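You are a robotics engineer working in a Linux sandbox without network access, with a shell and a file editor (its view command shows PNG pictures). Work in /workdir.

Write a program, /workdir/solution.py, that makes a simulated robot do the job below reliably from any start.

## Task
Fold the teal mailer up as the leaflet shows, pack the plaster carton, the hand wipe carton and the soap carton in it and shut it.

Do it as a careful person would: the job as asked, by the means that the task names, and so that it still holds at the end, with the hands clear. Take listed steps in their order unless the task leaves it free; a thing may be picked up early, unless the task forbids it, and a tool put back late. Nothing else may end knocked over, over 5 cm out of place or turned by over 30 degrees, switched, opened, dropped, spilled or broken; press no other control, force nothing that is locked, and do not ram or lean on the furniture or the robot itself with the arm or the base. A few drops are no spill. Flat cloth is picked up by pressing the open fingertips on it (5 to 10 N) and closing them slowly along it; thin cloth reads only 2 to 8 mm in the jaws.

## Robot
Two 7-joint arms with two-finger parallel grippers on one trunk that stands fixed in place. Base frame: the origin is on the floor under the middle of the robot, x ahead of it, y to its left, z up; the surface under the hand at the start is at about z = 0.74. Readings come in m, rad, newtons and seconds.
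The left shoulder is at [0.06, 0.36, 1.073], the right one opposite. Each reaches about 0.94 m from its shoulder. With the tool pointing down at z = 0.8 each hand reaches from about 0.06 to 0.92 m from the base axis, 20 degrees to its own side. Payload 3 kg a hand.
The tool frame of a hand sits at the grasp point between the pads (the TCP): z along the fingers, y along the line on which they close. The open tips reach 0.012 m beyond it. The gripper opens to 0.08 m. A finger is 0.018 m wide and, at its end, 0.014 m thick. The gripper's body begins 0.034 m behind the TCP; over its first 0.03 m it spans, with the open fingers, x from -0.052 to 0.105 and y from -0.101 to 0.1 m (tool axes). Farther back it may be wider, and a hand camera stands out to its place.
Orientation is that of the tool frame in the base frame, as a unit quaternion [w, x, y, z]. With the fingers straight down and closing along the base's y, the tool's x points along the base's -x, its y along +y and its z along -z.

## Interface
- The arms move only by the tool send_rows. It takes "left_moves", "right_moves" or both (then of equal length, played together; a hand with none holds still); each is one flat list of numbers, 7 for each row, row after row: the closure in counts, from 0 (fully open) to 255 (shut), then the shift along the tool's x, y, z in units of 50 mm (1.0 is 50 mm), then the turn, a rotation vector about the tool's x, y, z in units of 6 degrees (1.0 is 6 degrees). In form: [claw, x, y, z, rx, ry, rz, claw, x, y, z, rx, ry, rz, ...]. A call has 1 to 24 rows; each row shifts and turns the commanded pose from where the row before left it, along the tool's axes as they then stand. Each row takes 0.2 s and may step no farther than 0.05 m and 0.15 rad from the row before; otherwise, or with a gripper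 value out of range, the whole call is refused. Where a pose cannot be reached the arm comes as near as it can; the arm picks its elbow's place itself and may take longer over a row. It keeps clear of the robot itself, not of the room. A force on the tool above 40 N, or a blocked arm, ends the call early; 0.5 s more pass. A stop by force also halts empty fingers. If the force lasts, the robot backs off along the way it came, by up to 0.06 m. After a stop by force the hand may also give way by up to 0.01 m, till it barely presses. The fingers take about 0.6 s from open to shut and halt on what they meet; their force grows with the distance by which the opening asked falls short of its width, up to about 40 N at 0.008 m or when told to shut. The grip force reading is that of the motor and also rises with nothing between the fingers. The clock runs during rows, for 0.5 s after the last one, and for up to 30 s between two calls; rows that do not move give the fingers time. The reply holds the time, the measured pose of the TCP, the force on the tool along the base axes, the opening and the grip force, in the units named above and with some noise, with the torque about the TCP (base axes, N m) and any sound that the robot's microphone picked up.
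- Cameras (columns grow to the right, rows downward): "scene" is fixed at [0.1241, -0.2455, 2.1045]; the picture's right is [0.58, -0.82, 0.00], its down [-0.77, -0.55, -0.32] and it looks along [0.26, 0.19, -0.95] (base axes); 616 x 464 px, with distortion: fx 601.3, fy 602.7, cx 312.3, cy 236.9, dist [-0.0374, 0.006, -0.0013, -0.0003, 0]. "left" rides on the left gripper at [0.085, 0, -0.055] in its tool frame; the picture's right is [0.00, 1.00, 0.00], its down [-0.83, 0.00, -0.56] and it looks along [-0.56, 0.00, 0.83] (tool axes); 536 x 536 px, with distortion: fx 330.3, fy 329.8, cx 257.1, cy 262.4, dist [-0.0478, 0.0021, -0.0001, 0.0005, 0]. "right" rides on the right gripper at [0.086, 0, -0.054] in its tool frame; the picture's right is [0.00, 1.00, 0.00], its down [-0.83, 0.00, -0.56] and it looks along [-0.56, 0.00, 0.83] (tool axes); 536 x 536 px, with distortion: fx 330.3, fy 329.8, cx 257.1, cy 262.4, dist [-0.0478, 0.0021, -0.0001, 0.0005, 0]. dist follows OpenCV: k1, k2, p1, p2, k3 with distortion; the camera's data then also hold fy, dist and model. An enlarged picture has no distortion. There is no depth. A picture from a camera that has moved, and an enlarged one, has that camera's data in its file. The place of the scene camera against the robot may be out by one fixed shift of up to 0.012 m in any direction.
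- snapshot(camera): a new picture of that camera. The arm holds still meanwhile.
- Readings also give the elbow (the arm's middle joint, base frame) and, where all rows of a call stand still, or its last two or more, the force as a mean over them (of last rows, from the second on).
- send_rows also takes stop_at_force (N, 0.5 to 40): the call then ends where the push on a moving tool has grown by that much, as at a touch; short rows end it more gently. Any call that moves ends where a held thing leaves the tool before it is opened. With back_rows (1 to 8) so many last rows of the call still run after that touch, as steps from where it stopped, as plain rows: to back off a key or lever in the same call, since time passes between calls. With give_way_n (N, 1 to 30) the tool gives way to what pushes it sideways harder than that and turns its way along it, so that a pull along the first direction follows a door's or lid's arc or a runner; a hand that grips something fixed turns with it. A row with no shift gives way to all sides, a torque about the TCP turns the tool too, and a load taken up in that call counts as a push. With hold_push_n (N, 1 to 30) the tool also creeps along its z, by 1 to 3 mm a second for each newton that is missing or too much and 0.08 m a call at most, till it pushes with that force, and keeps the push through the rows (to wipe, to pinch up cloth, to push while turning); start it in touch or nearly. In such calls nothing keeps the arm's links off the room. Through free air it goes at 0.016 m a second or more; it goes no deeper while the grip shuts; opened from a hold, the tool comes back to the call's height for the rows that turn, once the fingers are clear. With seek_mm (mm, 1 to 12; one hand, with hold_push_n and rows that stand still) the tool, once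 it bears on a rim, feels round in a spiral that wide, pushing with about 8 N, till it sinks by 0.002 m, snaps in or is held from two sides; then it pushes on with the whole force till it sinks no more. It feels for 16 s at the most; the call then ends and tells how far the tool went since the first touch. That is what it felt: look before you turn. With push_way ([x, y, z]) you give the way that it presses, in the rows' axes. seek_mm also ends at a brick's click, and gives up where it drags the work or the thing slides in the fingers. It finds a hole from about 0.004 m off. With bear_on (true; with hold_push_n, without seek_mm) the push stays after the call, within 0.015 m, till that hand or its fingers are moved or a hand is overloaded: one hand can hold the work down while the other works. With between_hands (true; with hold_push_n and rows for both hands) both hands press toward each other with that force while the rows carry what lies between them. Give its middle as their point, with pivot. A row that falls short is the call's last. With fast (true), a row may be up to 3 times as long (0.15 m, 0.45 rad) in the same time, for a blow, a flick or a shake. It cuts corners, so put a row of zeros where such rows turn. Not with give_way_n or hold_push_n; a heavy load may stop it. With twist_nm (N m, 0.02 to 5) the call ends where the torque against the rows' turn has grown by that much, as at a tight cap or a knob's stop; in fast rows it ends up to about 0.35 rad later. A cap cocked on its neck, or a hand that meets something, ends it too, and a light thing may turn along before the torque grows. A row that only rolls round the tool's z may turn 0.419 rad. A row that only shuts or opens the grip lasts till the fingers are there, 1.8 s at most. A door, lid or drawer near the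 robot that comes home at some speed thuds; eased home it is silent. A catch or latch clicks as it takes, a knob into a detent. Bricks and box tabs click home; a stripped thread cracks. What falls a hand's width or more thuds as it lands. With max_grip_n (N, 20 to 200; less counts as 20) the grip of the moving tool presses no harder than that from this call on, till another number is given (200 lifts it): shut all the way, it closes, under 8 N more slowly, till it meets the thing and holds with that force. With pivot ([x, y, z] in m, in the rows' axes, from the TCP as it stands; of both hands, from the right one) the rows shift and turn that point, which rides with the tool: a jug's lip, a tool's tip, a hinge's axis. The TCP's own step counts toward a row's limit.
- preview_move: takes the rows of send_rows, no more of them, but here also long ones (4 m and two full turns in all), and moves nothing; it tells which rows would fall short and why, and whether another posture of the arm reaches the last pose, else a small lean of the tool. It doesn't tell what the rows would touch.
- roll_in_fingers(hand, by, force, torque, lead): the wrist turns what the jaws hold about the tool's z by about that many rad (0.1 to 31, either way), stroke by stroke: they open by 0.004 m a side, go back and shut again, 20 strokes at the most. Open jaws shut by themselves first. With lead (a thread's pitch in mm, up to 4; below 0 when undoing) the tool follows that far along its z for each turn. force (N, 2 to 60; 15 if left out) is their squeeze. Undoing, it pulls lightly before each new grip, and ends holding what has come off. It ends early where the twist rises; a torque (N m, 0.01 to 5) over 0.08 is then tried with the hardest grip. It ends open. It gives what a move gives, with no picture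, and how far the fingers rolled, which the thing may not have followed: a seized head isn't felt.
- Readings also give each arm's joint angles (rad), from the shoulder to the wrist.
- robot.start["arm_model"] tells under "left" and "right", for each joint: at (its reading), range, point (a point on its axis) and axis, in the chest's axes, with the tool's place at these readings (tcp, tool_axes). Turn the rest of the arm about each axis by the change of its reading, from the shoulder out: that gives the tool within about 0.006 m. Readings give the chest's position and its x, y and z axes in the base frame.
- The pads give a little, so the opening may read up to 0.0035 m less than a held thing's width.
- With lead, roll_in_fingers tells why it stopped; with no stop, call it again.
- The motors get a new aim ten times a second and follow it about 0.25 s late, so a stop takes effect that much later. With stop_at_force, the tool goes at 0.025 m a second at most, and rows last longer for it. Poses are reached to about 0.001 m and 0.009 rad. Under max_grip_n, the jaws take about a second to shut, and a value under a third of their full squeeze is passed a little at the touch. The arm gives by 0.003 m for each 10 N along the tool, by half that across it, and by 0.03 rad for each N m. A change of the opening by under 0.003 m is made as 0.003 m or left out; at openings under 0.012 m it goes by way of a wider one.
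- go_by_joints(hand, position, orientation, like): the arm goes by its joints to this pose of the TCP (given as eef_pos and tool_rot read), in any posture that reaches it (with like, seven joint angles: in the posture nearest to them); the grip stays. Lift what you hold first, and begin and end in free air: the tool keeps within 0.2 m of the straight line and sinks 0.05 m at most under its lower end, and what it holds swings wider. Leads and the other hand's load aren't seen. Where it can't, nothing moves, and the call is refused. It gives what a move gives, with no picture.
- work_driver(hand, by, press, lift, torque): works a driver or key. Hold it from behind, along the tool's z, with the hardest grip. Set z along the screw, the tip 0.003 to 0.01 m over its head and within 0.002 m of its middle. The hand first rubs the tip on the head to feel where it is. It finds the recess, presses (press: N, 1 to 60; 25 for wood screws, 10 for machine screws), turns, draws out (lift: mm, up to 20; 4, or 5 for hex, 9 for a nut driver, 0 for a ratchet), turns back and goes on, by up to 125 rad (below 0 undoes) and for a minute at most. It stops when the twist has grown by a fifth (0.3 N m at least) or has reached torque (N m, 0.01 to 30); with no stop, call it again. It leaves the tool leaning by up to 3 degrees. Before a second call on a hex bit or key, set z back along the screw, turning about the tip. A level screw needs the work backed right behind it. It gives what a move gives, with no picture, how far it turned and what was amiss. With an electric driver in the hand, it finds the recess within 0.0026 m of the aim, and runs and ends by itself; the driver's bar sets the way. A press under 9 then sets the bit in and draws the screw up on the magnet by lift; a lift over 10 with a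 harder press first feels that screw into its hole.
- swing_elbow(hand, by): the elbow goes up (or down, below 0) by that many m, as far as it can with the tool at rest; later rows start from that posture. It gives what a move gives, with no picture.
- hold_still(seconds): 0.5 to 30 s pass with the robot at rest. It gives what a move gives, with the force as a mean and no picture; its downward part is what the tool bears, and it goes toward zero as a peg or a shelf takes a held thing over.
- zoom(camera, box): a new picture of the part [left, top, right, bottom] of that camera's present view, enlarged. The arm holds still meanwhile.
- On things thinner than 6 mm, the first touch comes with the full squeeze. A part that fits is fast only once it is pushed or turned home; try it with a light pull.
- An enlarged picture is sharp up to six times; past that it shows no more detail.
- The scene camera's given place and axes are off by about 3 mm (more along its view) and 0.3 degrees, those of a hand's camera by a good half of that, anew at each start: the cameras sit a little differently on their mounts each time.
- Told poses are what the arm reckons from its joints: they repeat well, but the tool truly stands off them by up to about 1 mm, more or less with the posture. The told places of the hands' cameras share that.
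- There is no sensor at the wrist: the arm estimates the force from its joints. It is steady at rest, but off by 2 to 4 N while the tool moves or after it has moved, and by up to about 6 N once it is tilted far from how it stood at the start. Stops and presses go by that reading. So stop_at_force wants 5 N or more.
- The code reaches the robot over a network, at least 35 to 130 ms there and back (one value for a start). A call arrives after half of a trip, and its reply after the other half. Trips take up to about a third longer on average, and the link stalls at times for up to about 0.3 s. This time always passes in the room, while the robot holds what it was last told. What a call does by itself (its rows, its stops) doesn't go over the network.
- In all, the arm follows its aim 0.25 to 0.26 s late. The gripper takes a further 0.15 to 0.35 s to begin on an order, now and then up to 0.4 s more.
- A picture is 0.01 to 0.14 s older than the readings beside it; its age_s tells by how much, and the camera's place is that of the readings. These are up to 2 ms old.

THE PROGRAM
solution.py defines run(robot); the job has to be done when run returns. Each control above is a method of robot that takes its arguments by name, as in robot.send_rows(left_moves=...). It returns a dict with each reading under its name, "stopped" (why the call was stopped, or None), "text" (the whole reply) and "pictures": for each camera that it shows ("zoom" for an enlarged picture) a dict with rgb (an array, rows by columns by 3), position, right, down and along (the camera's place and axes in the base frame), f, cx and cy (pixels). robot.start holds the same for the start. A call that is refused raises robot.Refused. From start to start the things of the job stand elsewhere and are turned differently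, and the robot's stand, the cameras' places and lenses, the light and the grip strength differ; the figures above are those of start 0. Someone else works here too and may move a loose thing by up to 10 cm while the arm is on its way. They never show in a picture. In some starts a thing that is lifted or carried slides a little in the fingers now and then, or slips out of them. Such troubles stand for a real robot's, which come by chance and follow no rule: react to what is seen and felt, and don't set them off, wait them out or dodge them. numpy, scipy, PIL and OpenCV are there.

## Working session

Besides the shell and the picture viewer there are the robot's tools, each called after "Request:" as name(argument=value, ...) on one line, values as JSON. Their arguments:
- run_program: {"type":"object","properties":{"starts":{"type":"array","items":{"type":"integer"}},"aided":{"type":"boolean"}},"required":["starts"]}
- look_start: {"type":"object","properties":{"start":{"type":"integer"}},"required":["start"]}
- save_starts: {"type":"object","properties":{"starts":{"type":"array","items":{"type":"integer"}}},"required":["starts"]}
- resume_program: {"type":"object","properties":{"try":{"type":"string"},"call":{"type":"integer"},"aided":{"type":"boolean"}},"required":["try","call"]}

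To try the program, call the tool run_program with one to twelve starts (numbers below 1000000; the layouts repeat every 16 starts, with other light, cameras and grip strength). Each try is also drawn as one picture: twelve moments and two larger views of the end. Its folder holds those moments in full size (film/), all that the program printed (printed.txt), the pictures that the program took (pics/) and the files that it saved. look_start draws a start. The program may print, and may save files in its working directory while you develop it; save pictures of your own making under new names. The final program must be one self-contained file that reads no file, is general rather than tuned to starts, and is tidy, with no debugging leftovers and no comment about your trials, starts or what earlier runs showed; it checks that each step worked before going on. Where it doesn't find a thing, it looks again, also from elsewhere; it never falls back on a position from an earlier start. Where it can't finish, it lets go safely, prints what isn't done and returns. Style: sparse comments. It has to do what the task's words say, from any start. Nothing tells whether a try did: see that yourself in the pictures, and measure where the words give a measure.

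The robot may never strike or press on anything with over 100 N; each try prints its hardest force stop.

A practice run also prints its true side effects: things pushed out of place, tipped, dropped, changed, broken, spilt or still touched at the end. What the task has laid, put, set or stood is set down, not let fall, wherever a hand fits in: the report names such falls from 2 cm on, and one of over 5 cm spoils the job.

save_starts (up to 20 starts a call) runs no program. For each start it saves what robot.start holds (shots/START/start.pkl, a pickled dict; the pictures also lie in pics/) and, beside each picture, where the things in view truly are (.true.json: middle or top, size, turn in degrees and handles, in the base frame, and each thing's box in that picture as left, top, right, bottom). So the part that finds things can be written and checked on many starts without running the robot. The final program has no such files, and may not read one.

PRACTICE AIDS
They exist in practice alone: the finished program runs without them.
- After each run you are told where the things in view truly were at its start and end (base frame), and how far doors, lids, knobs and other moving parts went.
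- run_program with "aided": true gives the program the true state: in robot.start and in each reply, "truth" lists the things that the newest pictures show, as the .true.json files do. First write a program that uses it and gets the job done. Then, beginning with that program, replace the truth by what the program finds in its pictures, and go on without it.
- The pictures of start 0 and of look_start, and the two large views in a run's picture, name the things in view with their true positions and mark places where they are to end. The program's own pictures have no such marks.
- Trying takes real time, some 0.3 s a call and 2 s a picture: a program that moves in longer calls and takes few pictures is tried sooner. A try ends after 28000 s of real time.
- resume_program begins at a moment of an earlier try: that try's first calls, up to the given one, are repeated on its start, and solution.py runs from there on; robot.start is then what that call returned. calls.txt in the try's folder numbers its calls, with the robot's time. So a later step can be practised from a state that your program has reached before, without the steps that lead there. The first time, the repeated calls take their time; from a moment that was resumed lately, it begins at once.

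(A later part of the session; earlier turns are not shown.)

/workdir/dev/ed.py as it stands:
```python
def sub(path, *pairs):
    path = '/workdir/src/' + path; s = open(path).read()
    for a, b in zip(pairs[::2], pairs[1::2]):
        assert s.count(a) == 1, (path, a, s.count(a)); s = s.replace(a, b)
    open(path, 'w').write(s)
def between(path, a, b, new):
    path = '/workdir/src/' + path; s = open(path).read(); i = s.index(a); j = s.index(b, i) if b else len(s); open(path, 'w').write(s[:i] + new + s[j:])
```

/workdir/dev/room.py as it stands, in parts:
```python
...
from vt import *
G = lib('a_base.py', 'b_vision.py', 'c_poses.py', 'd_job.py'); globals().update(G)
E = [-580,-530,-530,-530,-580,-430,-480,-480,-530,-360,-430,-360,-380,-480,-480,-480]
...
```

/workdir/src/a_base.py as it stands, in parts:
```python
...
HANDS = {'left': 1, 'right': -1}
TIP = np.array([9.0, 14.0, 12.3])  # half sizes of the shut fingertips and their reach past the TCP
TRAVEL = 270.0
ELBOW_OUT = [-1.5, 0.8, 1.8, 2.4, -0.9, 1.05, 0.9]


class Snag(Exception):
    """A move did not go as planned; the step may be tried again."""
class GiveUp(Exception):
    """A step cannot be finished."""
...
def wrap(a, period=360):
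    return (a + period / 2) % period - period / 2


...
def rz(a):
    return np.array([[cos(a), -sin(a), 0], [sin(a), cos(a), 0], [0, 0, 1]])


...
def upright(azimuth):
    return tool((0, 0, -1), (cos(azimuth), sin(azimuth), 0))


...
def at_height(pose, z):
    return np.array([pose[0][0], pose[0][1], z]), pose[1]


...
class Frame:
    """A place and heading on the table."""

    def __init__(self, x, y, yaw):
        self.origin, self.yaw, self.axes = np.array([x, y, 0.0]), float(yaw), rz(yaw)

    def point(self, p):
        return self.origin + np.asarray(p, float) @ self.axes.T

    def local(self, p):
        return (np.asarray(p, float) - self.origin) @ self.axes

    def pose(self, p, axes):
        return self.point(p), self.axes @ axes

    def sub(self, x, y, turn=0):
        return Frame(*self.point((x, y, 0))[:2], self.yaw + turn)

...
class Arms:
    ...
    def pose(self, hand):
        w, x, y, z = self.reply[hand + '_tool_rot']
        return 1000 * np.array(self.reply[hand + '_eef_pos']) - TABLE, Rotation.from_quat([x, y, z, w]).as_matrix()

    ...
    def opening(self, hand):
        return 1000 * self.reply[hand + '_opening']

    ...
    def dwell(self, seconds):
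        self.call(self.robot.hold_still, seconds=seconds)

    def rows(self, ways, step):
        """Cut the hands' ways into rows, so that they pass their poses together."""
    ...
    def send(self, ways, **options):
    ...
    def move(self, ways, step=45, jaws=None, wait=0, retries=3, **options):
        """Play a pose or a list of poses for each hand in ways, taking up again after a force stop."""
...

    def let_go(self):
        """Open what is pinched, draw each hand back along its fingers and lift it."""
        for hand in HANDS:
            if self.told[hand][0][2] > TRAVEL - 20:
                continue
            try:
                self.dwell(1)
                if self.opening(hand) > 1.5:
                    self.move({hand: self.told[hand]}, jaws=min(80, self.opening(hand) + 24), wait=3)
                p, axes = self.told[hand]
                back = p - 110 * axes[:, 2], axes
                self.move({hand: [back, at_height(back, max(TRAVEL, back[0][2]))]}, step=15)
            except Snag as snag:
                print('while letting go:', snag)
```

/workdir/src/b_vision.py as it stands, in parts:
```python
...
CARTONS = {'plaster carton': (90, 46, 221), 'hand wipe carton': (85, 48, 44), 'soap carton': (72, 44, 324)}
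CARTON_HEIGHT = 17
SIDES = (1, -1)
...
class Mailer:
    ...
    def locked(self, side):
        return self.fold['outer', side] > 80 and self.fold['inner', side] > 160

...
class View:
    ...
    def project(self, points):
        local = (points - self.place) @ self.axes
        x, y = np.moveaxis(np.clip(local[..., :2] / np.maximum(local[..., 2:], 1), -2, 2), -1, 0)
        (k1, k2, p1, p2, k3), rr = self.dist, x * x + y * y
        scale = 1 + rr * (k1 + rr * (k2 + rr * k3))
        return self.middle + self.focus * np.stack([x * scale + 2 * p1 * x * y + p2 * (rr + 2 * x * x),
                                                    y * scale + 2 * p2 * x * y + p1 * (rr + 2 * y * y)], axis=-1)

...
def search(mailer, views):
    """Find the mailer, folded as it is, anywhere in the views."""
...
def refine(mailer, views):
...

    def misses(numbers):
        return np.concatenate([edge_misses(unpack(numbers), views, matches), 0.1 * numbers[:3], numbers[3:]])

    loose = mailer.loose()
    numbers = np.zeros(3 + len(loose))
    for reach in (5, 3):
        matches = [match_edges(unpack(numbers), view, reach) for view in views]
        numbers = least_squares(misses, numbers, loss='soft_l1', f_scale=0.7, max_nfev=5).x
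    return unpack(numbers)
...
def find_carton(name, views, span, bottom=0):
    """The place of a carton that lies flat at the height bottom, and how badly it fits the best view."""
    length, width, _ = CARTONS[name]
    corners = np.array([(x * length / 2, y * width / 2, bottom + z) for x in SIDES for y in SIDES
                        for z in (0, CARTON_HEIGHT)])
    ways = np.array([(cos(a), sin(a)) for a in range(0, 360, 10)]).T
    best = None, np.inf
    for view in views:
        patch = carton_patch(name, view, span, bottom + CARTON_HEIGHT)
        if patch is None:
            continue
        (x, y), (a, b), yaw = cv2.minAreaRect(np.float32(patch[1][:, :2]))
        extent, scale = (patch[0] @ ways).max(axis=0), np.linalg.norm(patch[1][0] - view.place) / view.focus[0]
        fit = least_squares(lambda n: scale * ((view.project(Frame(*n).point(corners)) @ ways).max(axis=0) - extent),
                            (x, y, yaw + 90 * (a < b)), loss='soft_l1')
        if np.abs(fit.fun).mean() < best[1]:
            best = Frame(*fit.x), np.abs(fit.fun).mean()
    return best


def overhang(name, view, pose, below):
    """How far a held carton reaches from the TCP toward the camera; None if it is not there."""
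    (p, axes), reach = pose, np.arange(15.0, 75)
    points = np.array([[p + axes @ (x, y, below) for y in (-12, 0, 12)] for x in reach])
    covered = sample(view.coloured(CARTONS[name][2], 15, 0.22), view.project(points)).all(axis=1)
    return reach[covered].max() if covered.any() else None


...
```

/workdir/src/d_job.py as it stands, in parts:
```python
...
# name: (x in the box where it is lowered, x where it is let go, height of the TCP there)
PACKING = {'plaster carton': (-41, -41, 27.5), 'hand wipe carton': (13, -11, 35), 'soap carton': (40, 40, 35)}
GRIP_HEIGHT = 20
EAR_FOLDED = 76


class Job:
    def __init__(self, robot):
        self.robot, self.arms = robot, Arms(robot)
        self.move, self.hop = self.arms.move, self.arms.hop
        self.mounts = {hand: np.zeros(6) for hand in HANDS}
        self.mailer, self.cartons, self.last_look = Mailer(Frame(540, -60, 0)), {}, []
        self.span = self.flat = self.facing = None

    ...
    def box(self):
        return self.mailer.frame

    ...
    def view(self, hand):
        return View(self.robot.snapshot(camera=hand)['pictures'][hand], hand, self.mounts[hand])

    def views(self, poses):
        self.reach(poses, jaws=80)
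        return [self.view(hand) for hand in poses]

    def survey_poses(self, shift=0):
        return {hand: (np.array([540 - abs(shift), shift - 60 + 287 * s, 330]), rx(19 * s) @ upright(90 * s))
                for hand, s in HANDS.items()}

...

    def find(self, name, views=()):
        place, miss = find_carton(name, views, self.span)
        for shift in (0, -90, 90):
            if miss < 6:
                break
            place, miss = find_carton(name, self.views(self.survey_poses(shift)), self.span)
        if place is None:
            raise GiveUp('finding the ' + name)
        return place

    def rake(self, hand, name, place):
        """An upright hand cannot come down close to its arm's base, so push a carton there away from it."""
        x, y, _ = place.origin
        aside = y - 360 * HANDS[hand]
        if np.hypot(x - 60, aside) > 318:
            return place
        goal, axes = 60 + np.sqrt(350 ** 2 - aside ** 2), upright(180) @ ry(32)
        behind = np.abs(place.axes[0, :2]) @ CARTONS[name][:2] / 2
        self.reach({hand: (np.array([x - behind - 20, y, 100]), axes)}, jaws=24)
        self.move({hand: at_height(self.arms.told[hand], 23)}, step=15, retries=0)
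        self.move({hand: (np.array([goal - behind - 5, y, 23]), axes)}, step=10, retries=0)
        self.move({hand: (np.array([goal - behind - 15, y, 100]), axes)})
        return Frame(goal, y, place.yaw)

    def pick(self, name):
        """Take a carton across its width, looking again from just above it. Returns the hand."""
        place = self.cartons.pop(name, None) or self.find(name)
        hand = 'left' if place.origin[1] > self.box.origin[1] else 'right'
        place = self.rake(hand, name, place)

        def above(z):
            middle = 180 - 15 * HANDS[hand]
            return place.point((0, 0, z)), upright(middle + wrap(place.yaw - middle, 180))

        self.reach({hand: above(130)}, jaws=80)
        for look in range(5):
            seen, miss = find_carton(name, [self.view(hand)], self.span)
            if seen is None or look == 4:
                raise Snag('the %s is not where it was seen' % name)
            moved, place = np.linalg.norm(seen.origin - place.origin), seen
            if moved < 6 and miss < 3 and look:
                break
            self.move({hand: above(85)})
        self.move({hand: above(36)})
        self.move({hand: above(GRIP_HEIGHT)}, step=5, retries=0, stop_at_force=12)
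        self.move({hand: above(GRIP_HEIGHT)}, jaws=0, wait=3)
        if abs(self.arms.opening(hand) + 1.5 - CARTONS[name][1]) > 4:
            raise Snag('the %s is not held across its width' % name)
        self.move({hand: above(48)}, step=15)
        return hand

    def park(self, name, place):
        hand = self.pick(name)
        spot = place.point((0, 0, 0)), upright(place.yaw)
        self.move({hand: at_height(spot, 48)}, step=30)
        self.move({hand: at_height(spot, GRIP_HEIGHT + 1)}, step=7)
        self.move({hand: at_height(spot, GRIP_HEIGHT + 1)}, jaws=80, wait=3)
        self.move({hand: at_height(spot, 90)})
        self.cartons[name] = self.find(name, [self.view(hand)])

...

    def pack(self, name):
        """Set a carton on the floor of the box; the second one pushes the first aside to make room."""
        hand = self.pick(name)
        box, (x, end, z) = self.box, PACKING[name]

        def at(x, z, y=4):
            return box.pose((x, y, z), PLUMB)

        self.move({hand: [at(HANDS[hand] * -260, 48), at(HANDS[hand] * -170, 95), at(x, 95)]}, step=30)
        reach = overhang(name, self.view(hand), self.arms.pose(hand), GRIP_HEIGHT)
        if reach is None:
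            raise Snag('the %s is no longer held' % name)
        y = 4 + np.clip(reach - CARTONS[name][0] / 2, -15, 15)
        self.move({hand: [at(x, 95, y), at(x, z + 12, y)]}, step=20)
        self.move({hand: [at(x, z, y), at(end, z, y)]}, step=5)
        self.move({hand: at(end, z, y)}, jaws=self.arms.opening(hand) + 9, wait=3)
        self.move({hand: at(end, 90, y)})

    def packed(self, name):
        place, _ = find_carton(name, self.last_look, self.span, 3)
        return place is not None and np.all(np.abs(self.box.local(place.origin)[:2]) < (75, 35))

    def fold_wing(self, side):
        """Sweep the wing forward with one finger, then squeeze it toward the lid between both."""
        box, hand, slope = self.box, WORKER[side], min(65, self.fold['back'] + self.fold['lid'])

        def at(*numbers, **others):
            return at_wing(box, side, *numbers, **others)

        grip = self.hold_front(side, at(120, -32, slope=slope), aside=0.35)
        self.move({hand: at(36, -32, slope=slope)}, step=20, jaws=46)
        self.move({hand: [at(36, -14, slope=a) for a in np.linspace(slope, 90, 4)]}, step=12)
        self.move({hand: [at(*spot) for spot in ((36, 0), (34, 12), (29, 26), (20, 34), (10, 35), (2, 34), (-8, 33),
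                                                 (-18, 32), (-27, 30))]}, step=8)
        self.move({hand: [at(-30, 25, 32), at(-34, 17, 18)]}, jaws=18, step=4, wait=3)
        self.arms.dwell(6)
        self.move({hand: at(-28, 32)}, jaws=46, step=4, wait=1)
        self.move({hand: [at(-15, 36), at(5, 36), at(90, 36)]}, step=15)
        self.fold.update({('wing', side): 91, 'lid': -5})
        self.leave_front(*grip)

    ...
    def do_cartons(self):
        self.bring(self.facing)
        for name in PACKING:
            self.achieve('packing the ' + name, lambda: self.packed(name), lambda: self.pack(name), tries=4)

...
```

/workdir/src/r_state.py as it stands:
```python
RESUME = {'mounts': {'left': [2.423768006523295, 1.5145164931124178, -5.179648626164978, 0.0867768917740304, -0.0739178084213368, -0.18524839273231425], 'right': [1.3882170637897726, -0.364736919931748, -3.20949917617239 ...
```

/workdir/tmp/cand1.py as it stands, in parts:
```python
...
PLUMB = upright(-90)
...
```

```bash
cd /workdir; python3 - <<'EOF'
import sys; sys.path.insert(0,'dev')
from ed import *
sub('a_base.py', '''            stop = re.search(r'row (\\d+).*limit', why)
            if not stop or retries < 0:
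                raise Snag(why)
            row = max(0, row + int(stop.group(1)) - 3)
''', '''            stop = re.search(r'row (\\d+) \\((\\w+) hand', why)
            # Card that gives way in the jaws is reported as lost, too.
            still_held = stop and 'left the tool' in why and self.opening(stop.group(2)) > 1.5
            if not (still_held or stop and 'limit' in why and retries >= 0):
                raise Snag(why)
            row = max(0, row + int(stop.group(1)) - (1 if still_held else 3))
''')
between('a_base.py', '    def let_go(self):', None, '''    def let_go(self):
        """Set down what is carried, open the jaws, draw each hand back along its fingers and lift it."""
        for hand in sorted(HANDS, key=self.opening, reverse=True):
            if self.told[hand][0][2] > TRAVEL - 20:
                continue
            try:
                self.dwell(1)
                width = self.opening(hand)
                if width > 35 and self.jaws[hand] == 0:
                    self.send(self.rows({hand: at_height(self.told[hand], GRIP_HEIGHT)}, 10), stop_at_force=8)
                if width > 1.5:
                    self.move({hand: self.told[hand]}, jaws=min(80, width + 12) if width > 35 else 80, wait=3)
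                p, axes = self.told[hand]
                back = p - 110 * axes[:, 2], axes
                self.move({hand: [back, at_height(back, max(TRAVEL, back[0][2]))]}, step=15)
            except Snag as snag:
                print('while letting go:', snag)
''')
sub('a_base.py', 'TRAVEL = 270.0\n', 'TRAVEL = 270.0\nGRIP_HEIGHT = 20.0\n',
'''    def __init__(self, x, y, yaw):
        self.origin, self.yaw, self.axes = np.array([x, y, 0.0]), float(yaw), rz(yaw)
''', '''    def __init__(self, x, y, yaw, z=0.0):
        self.origin, self.yaw, self.axes = np.array([x, y, z], float), float(yaw), rz(yaw)
''')
sub('b_vision.py', '''    corners = np.array([(x * length / 2, y * width / 2, bottom + z) for x in SIDES for y in SIDES
                        for z in (0, CARTON_HEIGHT)])
''', '''    corners = np.array([(x * length / 2, y * width / 2, z) for x in SIDES for y in SIDES for z in (0, CARTON_HEIGHT)])
''', '''        fit = least_squares(lambda n: scale * ((view.project(Frame(*n).point(corners)) @ ways).max(axis=0) - extent),
                            (x, y, yaw + 90 * (a < b)), loss='soft_l1')
        if np.abs(fit.fun).mean() < best[1]:
            best = Frame(*fit.x), np.abs(fit.fun).mean()
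''', '''
        def misses(numbers):
            return scale * ((view.project(Frame(*numbers, bottom).point(corners)) @ ways).max(axis=0) - extent)

        fit = least_squares(misses, (x, y, yaw + 90 * (a < b)), loss='soft_l1')
        if np.abs(fit.fun).mean() < best[1]:
            best = Frame(*fit.x, bottom), np.abs(fit.fun).mean()
''', 'def overhang(name, view, pose, below):', 'def overhang(name, view, pose):', '(x, y, below)', '(x, y, GRIP_HEIGHT)')
sub('d_job.py', "GRIP_HEIGHT = 20\n", "", "'plaster carton': (-41, -41, 27.5), 'hand wipe carton': (13, -11, 35)", "'plaster carton': (0, -41, 27.5), 'hand wipe carton': (30, -11, 35)",
 'self.span = self.flat = self.facing = None', 'self.span = self.flat = self.facing = self.taken_up = None')
between('d_job.py', '    def find(self', '    def rake(', '''    def in_box(self, point):
        return self.mailer.locked(-1) and np.all(np.abs(self.box.local(point)[:2]) < (95, 55))

    def spot(self, name, views):
        """A carton on the table, on the floor of the box or on another carton in it."""
        fit = find_carton(name, views, self.span)
        if fit[0] is not None and self.in_box(fit[0].origin):
            return min((find_carton(name, views, self.span, z) for z in (3, 3 + CARTON_HEIGHT)), key=lambda f: f[1])
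        return fit

    def find(self, name, views=()):
        place, miss = self.spot(name, views)
        for shift in (0, -90, 90):
            if miss < 6:
                break
            place, miss = self.spot(name, self.views(self.survey_poses(shift)))
        if place is None:
            raise GiveUp('finding the ' + name)
        return place

''')
between('d_job.py', '    def pick(self', '    def park(', '''    def pick(self, name):
        """Take a carton across its width, looking again from just above it. Returns the hand."""
        place, width = self.cartons.pop(name, None) or self.find(name, self.last_look), CARTONS[name][1]
        hand = 'left' if place.origin[1] > self.box.origin[1] else 'right'
        place = self.rake(hand, name, place)

        def above(z):
            middle = 180 - 15 * HANDS[hand]
            return place.point((0, 0, z)), upright(middle + wrap(place.yaw - middle, 180))

        self.reach({hand: above(130)}, jaws=80)
        for look in range(5):
            seen, miss = self.spot(name, [self.view(hand)])
            if seen is None or look == 4:
                raise Snag('the %s is not where it was seen' % name)
            moved, place = np.linalg.norm(seen.origin - place.origin), seen
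            if moved < 6 and miss < 3 and look:
                break
            self.move({hand: above(85)})
        grip = above(GRIP_HEIGHT)
        if self.mailer.locked(-1) and np.linalg.norm(place.origin - self.box.origin) < 215:
            grip[0][2] = max(grip[0][2], PALM_ON_WALLS)
        self.move({hand: above(78)}, jaws=width + 12, wait=1)
        self.move({hand: grip}, step=5, retries=0, stop_at_force=12)
        self.move({hand: grip}, jaws=0, wait=3)
        if abs(self.arms.opening(hand) + 1.5 - width) > 4:
            raise Snag('the %s is not held across its width' % name)
        self.move({hand: above(48)}, step=15)
        return hand

''')
between('d_job.py', '    def pack(self', '    def fold_wing(', '''    def pack(self, name):
        """Set a carton on the floor of the box; the second one pushes the first aside to make room."""
        self.taken_up = None
        hand, self.taken_up = self.pick(name), name
        box, (x, end, z), side = self.box, PACKING[name], -HANDS[hand]

        def at(x, z, y=4):
            return box.pose((x, y, z), PLUMB)

        inside = self.in_box(self.arms.told[hand][0])
        self.move({hand: at(x, self.arms.told[hand][0][2]) if inside else at(side * 260, 48)}, step=30)
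        reach = overhang(name, self.view(hand), self.arms.pose(hand))
        if reach is None:
            raise Snag('the %s is no longer held' % name)
        y = 4 + np.clip(reach - CARTONS[name][0] / 2, -15, 15)
        over_wall = [] if inside else [at(side * 170, 93, y), at(x, 93, y), at(x, 75, y)]
        self.move({hand: over_wall + [at(x, z + 12, y)]}, step=35)
        self.move({hand: [at(x, z, y), at(end, z, y)]}, step=5)
        self.move({hand: at(end, z, y)}, jaws=self.arms.opening(hand) + 9, wait=3)
        self.taken_up = None
        self.move({hand: at(end, 90, y)})

    def packed(self, name):
        """A carton that has slipped from the fingers into the box is still to be taken up and set down."""
        place, _ = find_carton(name, self.last_look, self.span, 3)
        return name != self.taken_up and place is not None and self.in_box(place.origin)

''')
sub('d_job.py', 'EAR_FOLDED = 76\n', 'PALM_ON_WALLS = 26.5\nEAR_FOLDED = 76\n')
EOF
cat > src/x_slip.py <<'EOF'
SLIPS = {'plaster carton': [(60, 93), (0, 93)], 'hand wipe carton': [(175, 93), (30, 93)], 'soap carton': [(-40, 93)]}
def EXP(job, spy):
    job.look(); real_pack = job.pack
    def pack(name):
        if not SLIPS[name]: return real_pack(name)
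        x, z = SLIPS[name].pop(0); job.taken_up = None; hand = job.pick(name); job.taken_up = name
        job.move({hand: [at_height(job.arms.told[hand], z), job.box.pose((x, 4, z), PLUMB)]}); job.move({hand: job.arms.told[hand]}, jaws=70, wait=2); job.move({hand: job.arms.told[hand]}, jaws=0, wait=2)
        raise Snag('test slip at %d' % x)
    job.pack = pack; job.do_cartons()
EOF
grep -n "look@" runs/086_start22/looks.txt | cut -c1-120 | sed -n 14,17p
```

```text
14:look@251 t516 (532 -79 -88.6) lo=38 q0.91 4s ERR [0.  1.5] 0.4 
15:look@271 t557 (534 -79 -88.6) lfe=90 lbe=90 lo=90 li=180 q0.89 2s ERR [-0.2  1.1] 0.3 
16:look@289 t585 (534 -75 -88.5)  q0.88 1s ERR [0.2 1.3] 0.1 
17:look@307 t612 (534 -75 -88.5)  q0.88 1s ERR [0.1 1.2] 0.1 
```

```bash
cd /workdir; ls; wc -l src/*.py; cat dev/b.sh; cat src/x_slip.py
```

```text
__pycache__
data
dev
pics
runs
shots
solution.py
src
start0
tmp
tools_montage.py
  250 src/a_base.py
  388 src/b_vision.py
  141 src/c_poses.py
  607 src/d_job.py
   21 src/e_run.py
    1 src/r_state.py
   14 src/s1.py
   18 src/x_exp.py
    5 src/x_raw.py
    9 src/x_slip.py
   75 src/z_dev.py
 1529 total
src/mk.sh a_base.py b_vision.py c_poses.py d_job.py e_run.py r_state.py z_dev.py
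SLIPS = {'plaster carton': [(60, 93), (0, 93)], 'hand wipe carton': [(175, 93), (30, 93)], 'soap carton': [(-40, 93)]}
def EXP(job, spy):
    job.look(); real_pack = job.pack
    def pack(name):
        if not SLIPS[name]: return real_pack(name)
        x, z = SLIPS[name].pop(0); job.taken_up = None; hand = job.pick(name); job.taken_up = name
        job.move({hand: [at_height(job.arms.told[hand], z), job.box.pose((x, 4, z), PLUMB)]}); job.move({hand: job.arms.told[hand]}, jaws=70, wait=2); job.move({hand: job.arms.told[hand]}, jaws=0, wait=2)
        raise Snag('test slip at %d' % x)
    job.pack = pack; job.do_cartons()
```

```bash
cd /workdir; cat src/a_base.py
```

```text
"""Fold the teal mailer up, pack the three cartons in it and shut it.

Lengths are in mm and angles in degrees; heights count from the table. The mailer's frame has
its origin under the middle of its floor, x along the box and y toward the lid. Side +1 or -1
is the one at +x or -x.
"""
import re

import cv2
import numpy as np
from scipy.optimize import least_squares
from scipy.spatial.transform import Rotation

TABLE = np.array([0.0, 0.0, 740.0])
HANDS = {'left': 1, 'right': -1}
TIP = np.array([9.0, 14.0, 12.3])  # half sizes of the shut fingertips and their reach past the TCP
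TRAVEL = 270.0
GRIP_HEIGHT = 20.0
ELBOW_OUT = [-1.5, 0.8, 1.8, 2.4, -0.9, 1.05, 0.9]


class Snag(Exception):
    """A move did not go as planned; the step may be tried again."""


class GiveUp(Exception):
    """A step cannot be finished."""


def sin(a):
    return np.sin(np.radians(a))


def cos(a):
    return np.cos(np.radians(a))


def wrap(a, period=360):
    return (a + period / 2) % period - period / 2


def rx(a):
    return np.array([[1, 0, 0], [0, cos(a), -sin(a)], [0, sin(a), cos(a)]])


def ry(a):
    return np.array([[cos(a), 0, sin(a)], [0, 1, 0], [-sin(a), 0, cos(a)]])


def rz(a):
    return np.array([[cos(a), -sin(a), 0], [sin(a), cos(a), 0], [0, 0, 1]])


def tool(along, camera):
    """Tool axes with the fingers along one direction and the camera toward another."""
    z = np.array(along, float) / np.linalg.norm(along)
    x = np.array(camera, float) - z * np.dot(camera, z)
    x /= np.linalg.norm(x)
    return np.column_stack([x, np.cross(z, x), z])


def upright(azimuth):
    return tool((0, 0, -1), (cos(azimuth), sin(azimuth), 0))


def raised(pose, by):
    return pose[0] + [0, 0, by], pose[1]


def at_height(pose, z):
    return np.array([pose[0][0], pose[0][1], z]), pose[1]


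def halfway(start, end):
    """The pose between two others. The wrists cannot roll the cameras past straight ahead."""
    low, high = sorted((start[1], end[1]), key=lambda axes: axes[2, 2])
    a, b = (np.degrees(np.arctan2(axes[1, 0] + axes[0, 1], axes[0, 0] - axes[1, 1])) % 360 for axes in (low, high))
    half = Rotation.from_rotvec(Rotation.from_matrix(high.T @ low).as_rotvec() / 2).as_matrix()
    return (start[0] + end[0]) / 2, high @ (rz((b - a) / 2) if abs(b - a) > 140 else half)


class Frame:
    """A place and heading on the table."""

    def __init__(self, x, y, yaw, z=0.0):
        self.origin, self.yaw, self.axes = np.array([x, y, z], float), float(yaw), rz(yaw)

    def point(self, p):
        return self.origin + np.asarray(p, float) @ self.axes.T

    def local(self, p):
        return (np.asarray(p, float) - self.origin) @ self.axes

    def pose(self, p, axes):
        return self.point(p), self.axes @ axes

    def sub(self, x, y, turn=0):
        return Frame(*self.point((x, y, 0))[:2], self.yaw + turn)

    def toward(self, other, part):
        xy = self.origin + part * (other.origin - self.origin)
        return Frame(xy[0], xy[1], self.yaw + part * wrap(other.yaw - self.yaw))


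class Arms:
    """Moves the hands along lists of poses and keeps track of what they were told."""

    def __init__(self, robot):
        self.robot, self.reply, self.clicked = robot, robot.start, False
        self.told = {hand: self.pose(hand) for hand in HANDS}
        self.jaws = {hand: self.opening(hand) for hand in HANDS}

    def pose(self, hand):
        w, x, y, z = self.reply[hand + '_tool_rot']
        return 1000 * np.array(self.reply[hand + '_eef_pos']) - TABLE, Rotation.from_quat([x, y, z, w]).as_matrix()

    def force(self, hand):
        return np.array(self.reply[hand + '_contact_force'])

    def opening(self, hand):
        return 1000 * self.reply[hand + '_opening']

    def call(self, control, **arguments):
        try:
            self.reply = control(**arguments)
        except self.robot.Refused as refusal:
            raise Snag(str(refusal))
        self.clicked |= any('heard' in line and 'click' in line for line in self.reply['text'].splitlines())

    def dwell(self, seconds):
        self.call(self.robot.hold_still, seconds=seconds)

    def rows(self, ways, step):
        """Cut the hands' ways into rows, so that they pass their poses together."""
        ways = {hand: [self.told[hand]] + ([way] if isinstance(way, tuple) else way) for hand, way in ways.items()}
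        rows = {hand: [] for hand in ways}
        for leg in range(1, max(map(len, ways.values()))):
            legs = {}
            for hand, way in ways.items():
                (p, axes), (q, goal) = way[min(leg, len(way)) - 1], way[min(leg, len(way) - 1)]
                legs[hand] = p, axes, q - p, Rotation.from_matrix(axes.T @ goal).as_rotvec()
            n = int(max(max(np.linalg.norm(shift) / step, np.linalg.norm(turn) / 0.14)
                        for _, _, shift, turn in legs.values()) - 1e-6) + 1
            for hand, (p, axes, shift, turn) in legs.items():
                rows[hand] += [(p + shift * k / n, axes @ Rotation.from_rotvec(turn * k / n).as_matrix())
                               for k in range(1, n + 1)]
        return rows

    def send(self, ways, **options):
        for hand, way in ways.items():
            (p, axes), numbers = self.told[hand], []
            for q, goal in way:
                turn = Rotation.from_matrix(axes.T @ goal).as_rotvec(degrees=True)
                numbers += [np.clip(255 * (1 - self.jaws[hand] / 80), 0, 255), *(axes.T @ (q - p) / 50), *(turn / 6)]
                p, axes = q, goal
            options[hand + '_moves'] = [float(n) for n in numbers]
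        self.call(self.robot.send_rows, **options)
        self.told.update({hand: way[-1] for hand, way in ways.items()})
        why = self.reply['stopped']
        short = [hand for hand in ways if hand + ' hand out of reach' in self.reply['text']]
        for hand in HANDS:
            if hand in ways and (short or why) or why and 'limit' in why:
                self.told[hand] = self.pose(hand)
        if short:
            raise Snag('the %s hand fell short' % short[0])
        return why

    def move(self, ways, step=45, jaws=None, wait=0, retries=3, **options):
        """Play a pose or a list of poses for each hand in ways, taking up again after a force stop."""
        ways = self.rows(ways, step)
        for hand, way in ways.items():
            way += way[-1:] * wait
            length = len(way)
            if jaws is not None:
                self.jaws[hand] = jaws[hand] if isinstance(jaws, dict) else jaws
        row = 0
        while row < length:
            idle = {hand: pose for hand, pose in self.told.items() if hand not in ways}
            why = self.send({hand: way[row:row + 24] for hand, way in ways.items()}, **options)
            if not why:
                row += 24
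                continue
            retries -= 1
            stop = re.search(r'row (\d+) \((\w+) hand', why)
            # Card that gives way in the jaws is reported as lost, too.
            still_held = stop and 'left the tool' in why and self.opening(stop.group(2)) > 1.5
            if not (still_held or stop and 'limit' in why and retries >= 0):
                raise Snag(why)
            row = max(0, row + int(stop.group(1)) - (1 if still_held else 3))
            for hand, pose in idle.items():
                if np.linalg.norm(pose[0] - self.told[hand][0]) > 2:
                    self.move({hand: pose}, step=1.5, retries=retries)
            self.move({hand: way[row] for hand, way in ways.items()}, step=3, retries=retries)

    def hop(self, goals, jaws=None):
        """Go up, then set the jaws while going across, then go down."""
        if any(self.told[hand][0][2] < TRAVEL - 1 for hand in goals):
            self.move({hand: at_height(self.told[hand], max(TRAVEL, self.told[hand][0][2])) for hand in goals})
        for hand in goals:
            if np.linalg.norm(self.told[hand][0] - self.pose(hand)[0]) > 2.5:
                self.told[hand] = self.pose(hand)
        tops = {hand: at_height(goal, max(TRAVEL, goal[0][2])) for hand, goal in goals.items()}
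        self.move({hand: [halfway(self.told[hand], top), top, goals[hand]] for hand, top in tops.items()}, jaws=jaws)

    def unfold(self, hand, pose):
        """Reach a pose by the joints, with the elbow out to the side."""
        x, y, z, w = Rotation.from_matrix(pose[1]).as_quat().tolist()
        self.call(self.robot.go_by_joints, hand=hand, position=((pose[0] + TABLE) / 1000).tolist(),
                  orientation=[w, x, y, z], like=ELBOW_OUT)
        self.told[hand] = self.pose(hand) if self.reply['stopped'] else pose

    def elbow(self, hand):
        """How far the elbow stands out to its side and up, from the line between shoulder and wrist."""
        p, axes = self.pose(hand)
        shoulder = np.array([60, 360 * HANDS[hand], 1073]) - TABLE
        up, across, _ = tool(p - 207 * axes[:, 2] - shoulder, (0, 0, 1)).T
        elbow = 1000 * np.array(self.reply[hand + '_elbow']) - TABLE - shoulder
        return -HANDS[hand] * elbow @ across, elbow @ up, up[2]

    def elbows_out(self):
        """The forearms meet when the elbows stand straight up or inward."""
        for hand in HANDS:
            out, up, upright_part = self.elbow(hand)
            if out < 0.15 * up:
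                pose = self.told[hand]
                top = at_height(pose, max(TRAVEL + 30, pose[0][2]))
                self.move({hand: top})
                self.unfold(hand, top)
                self.move({hand: pose})
            elif out < 0.73 * up:
                sink = upright_part * (up - np.hypot(out, up) * cos(50))
                self.call(self.robot.swing_elbow, hand=hand, by=-float(sink) / 1000)

    def let_go(self):
        """Set down what is carried, open the jaws, draw each hand back along its fingers and lift it."""
        for hand in sorted(HANDS, key=self.opening, reverse=True):
            if self.told[hand][0][2] > TRAVEL - 20:
                continue
            try:
                self.dwell(1)
                width = self.opening(hand)
                if width > 35 and self.jaws[hand] == 0:
                    self.send(self.rows({hand: at_height(self.told[hand], GRIP_HEIGHT)}, 10), stop_at_force=8)
                if width > 1.5:
                    self.move({hand: self.told[hand]}, jaws=min(80, width + 12) if width > 35 else 80, wait=3)
                p, axes = self.told[hand]
                back = p - 110 * axes[:, 2], axes
                self.move({hand: [back, at_height(back, max(TRAVEL, back[0][2]))]}, step=15)
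            except Snag as snag:
                print('while letting go:', snag)
```

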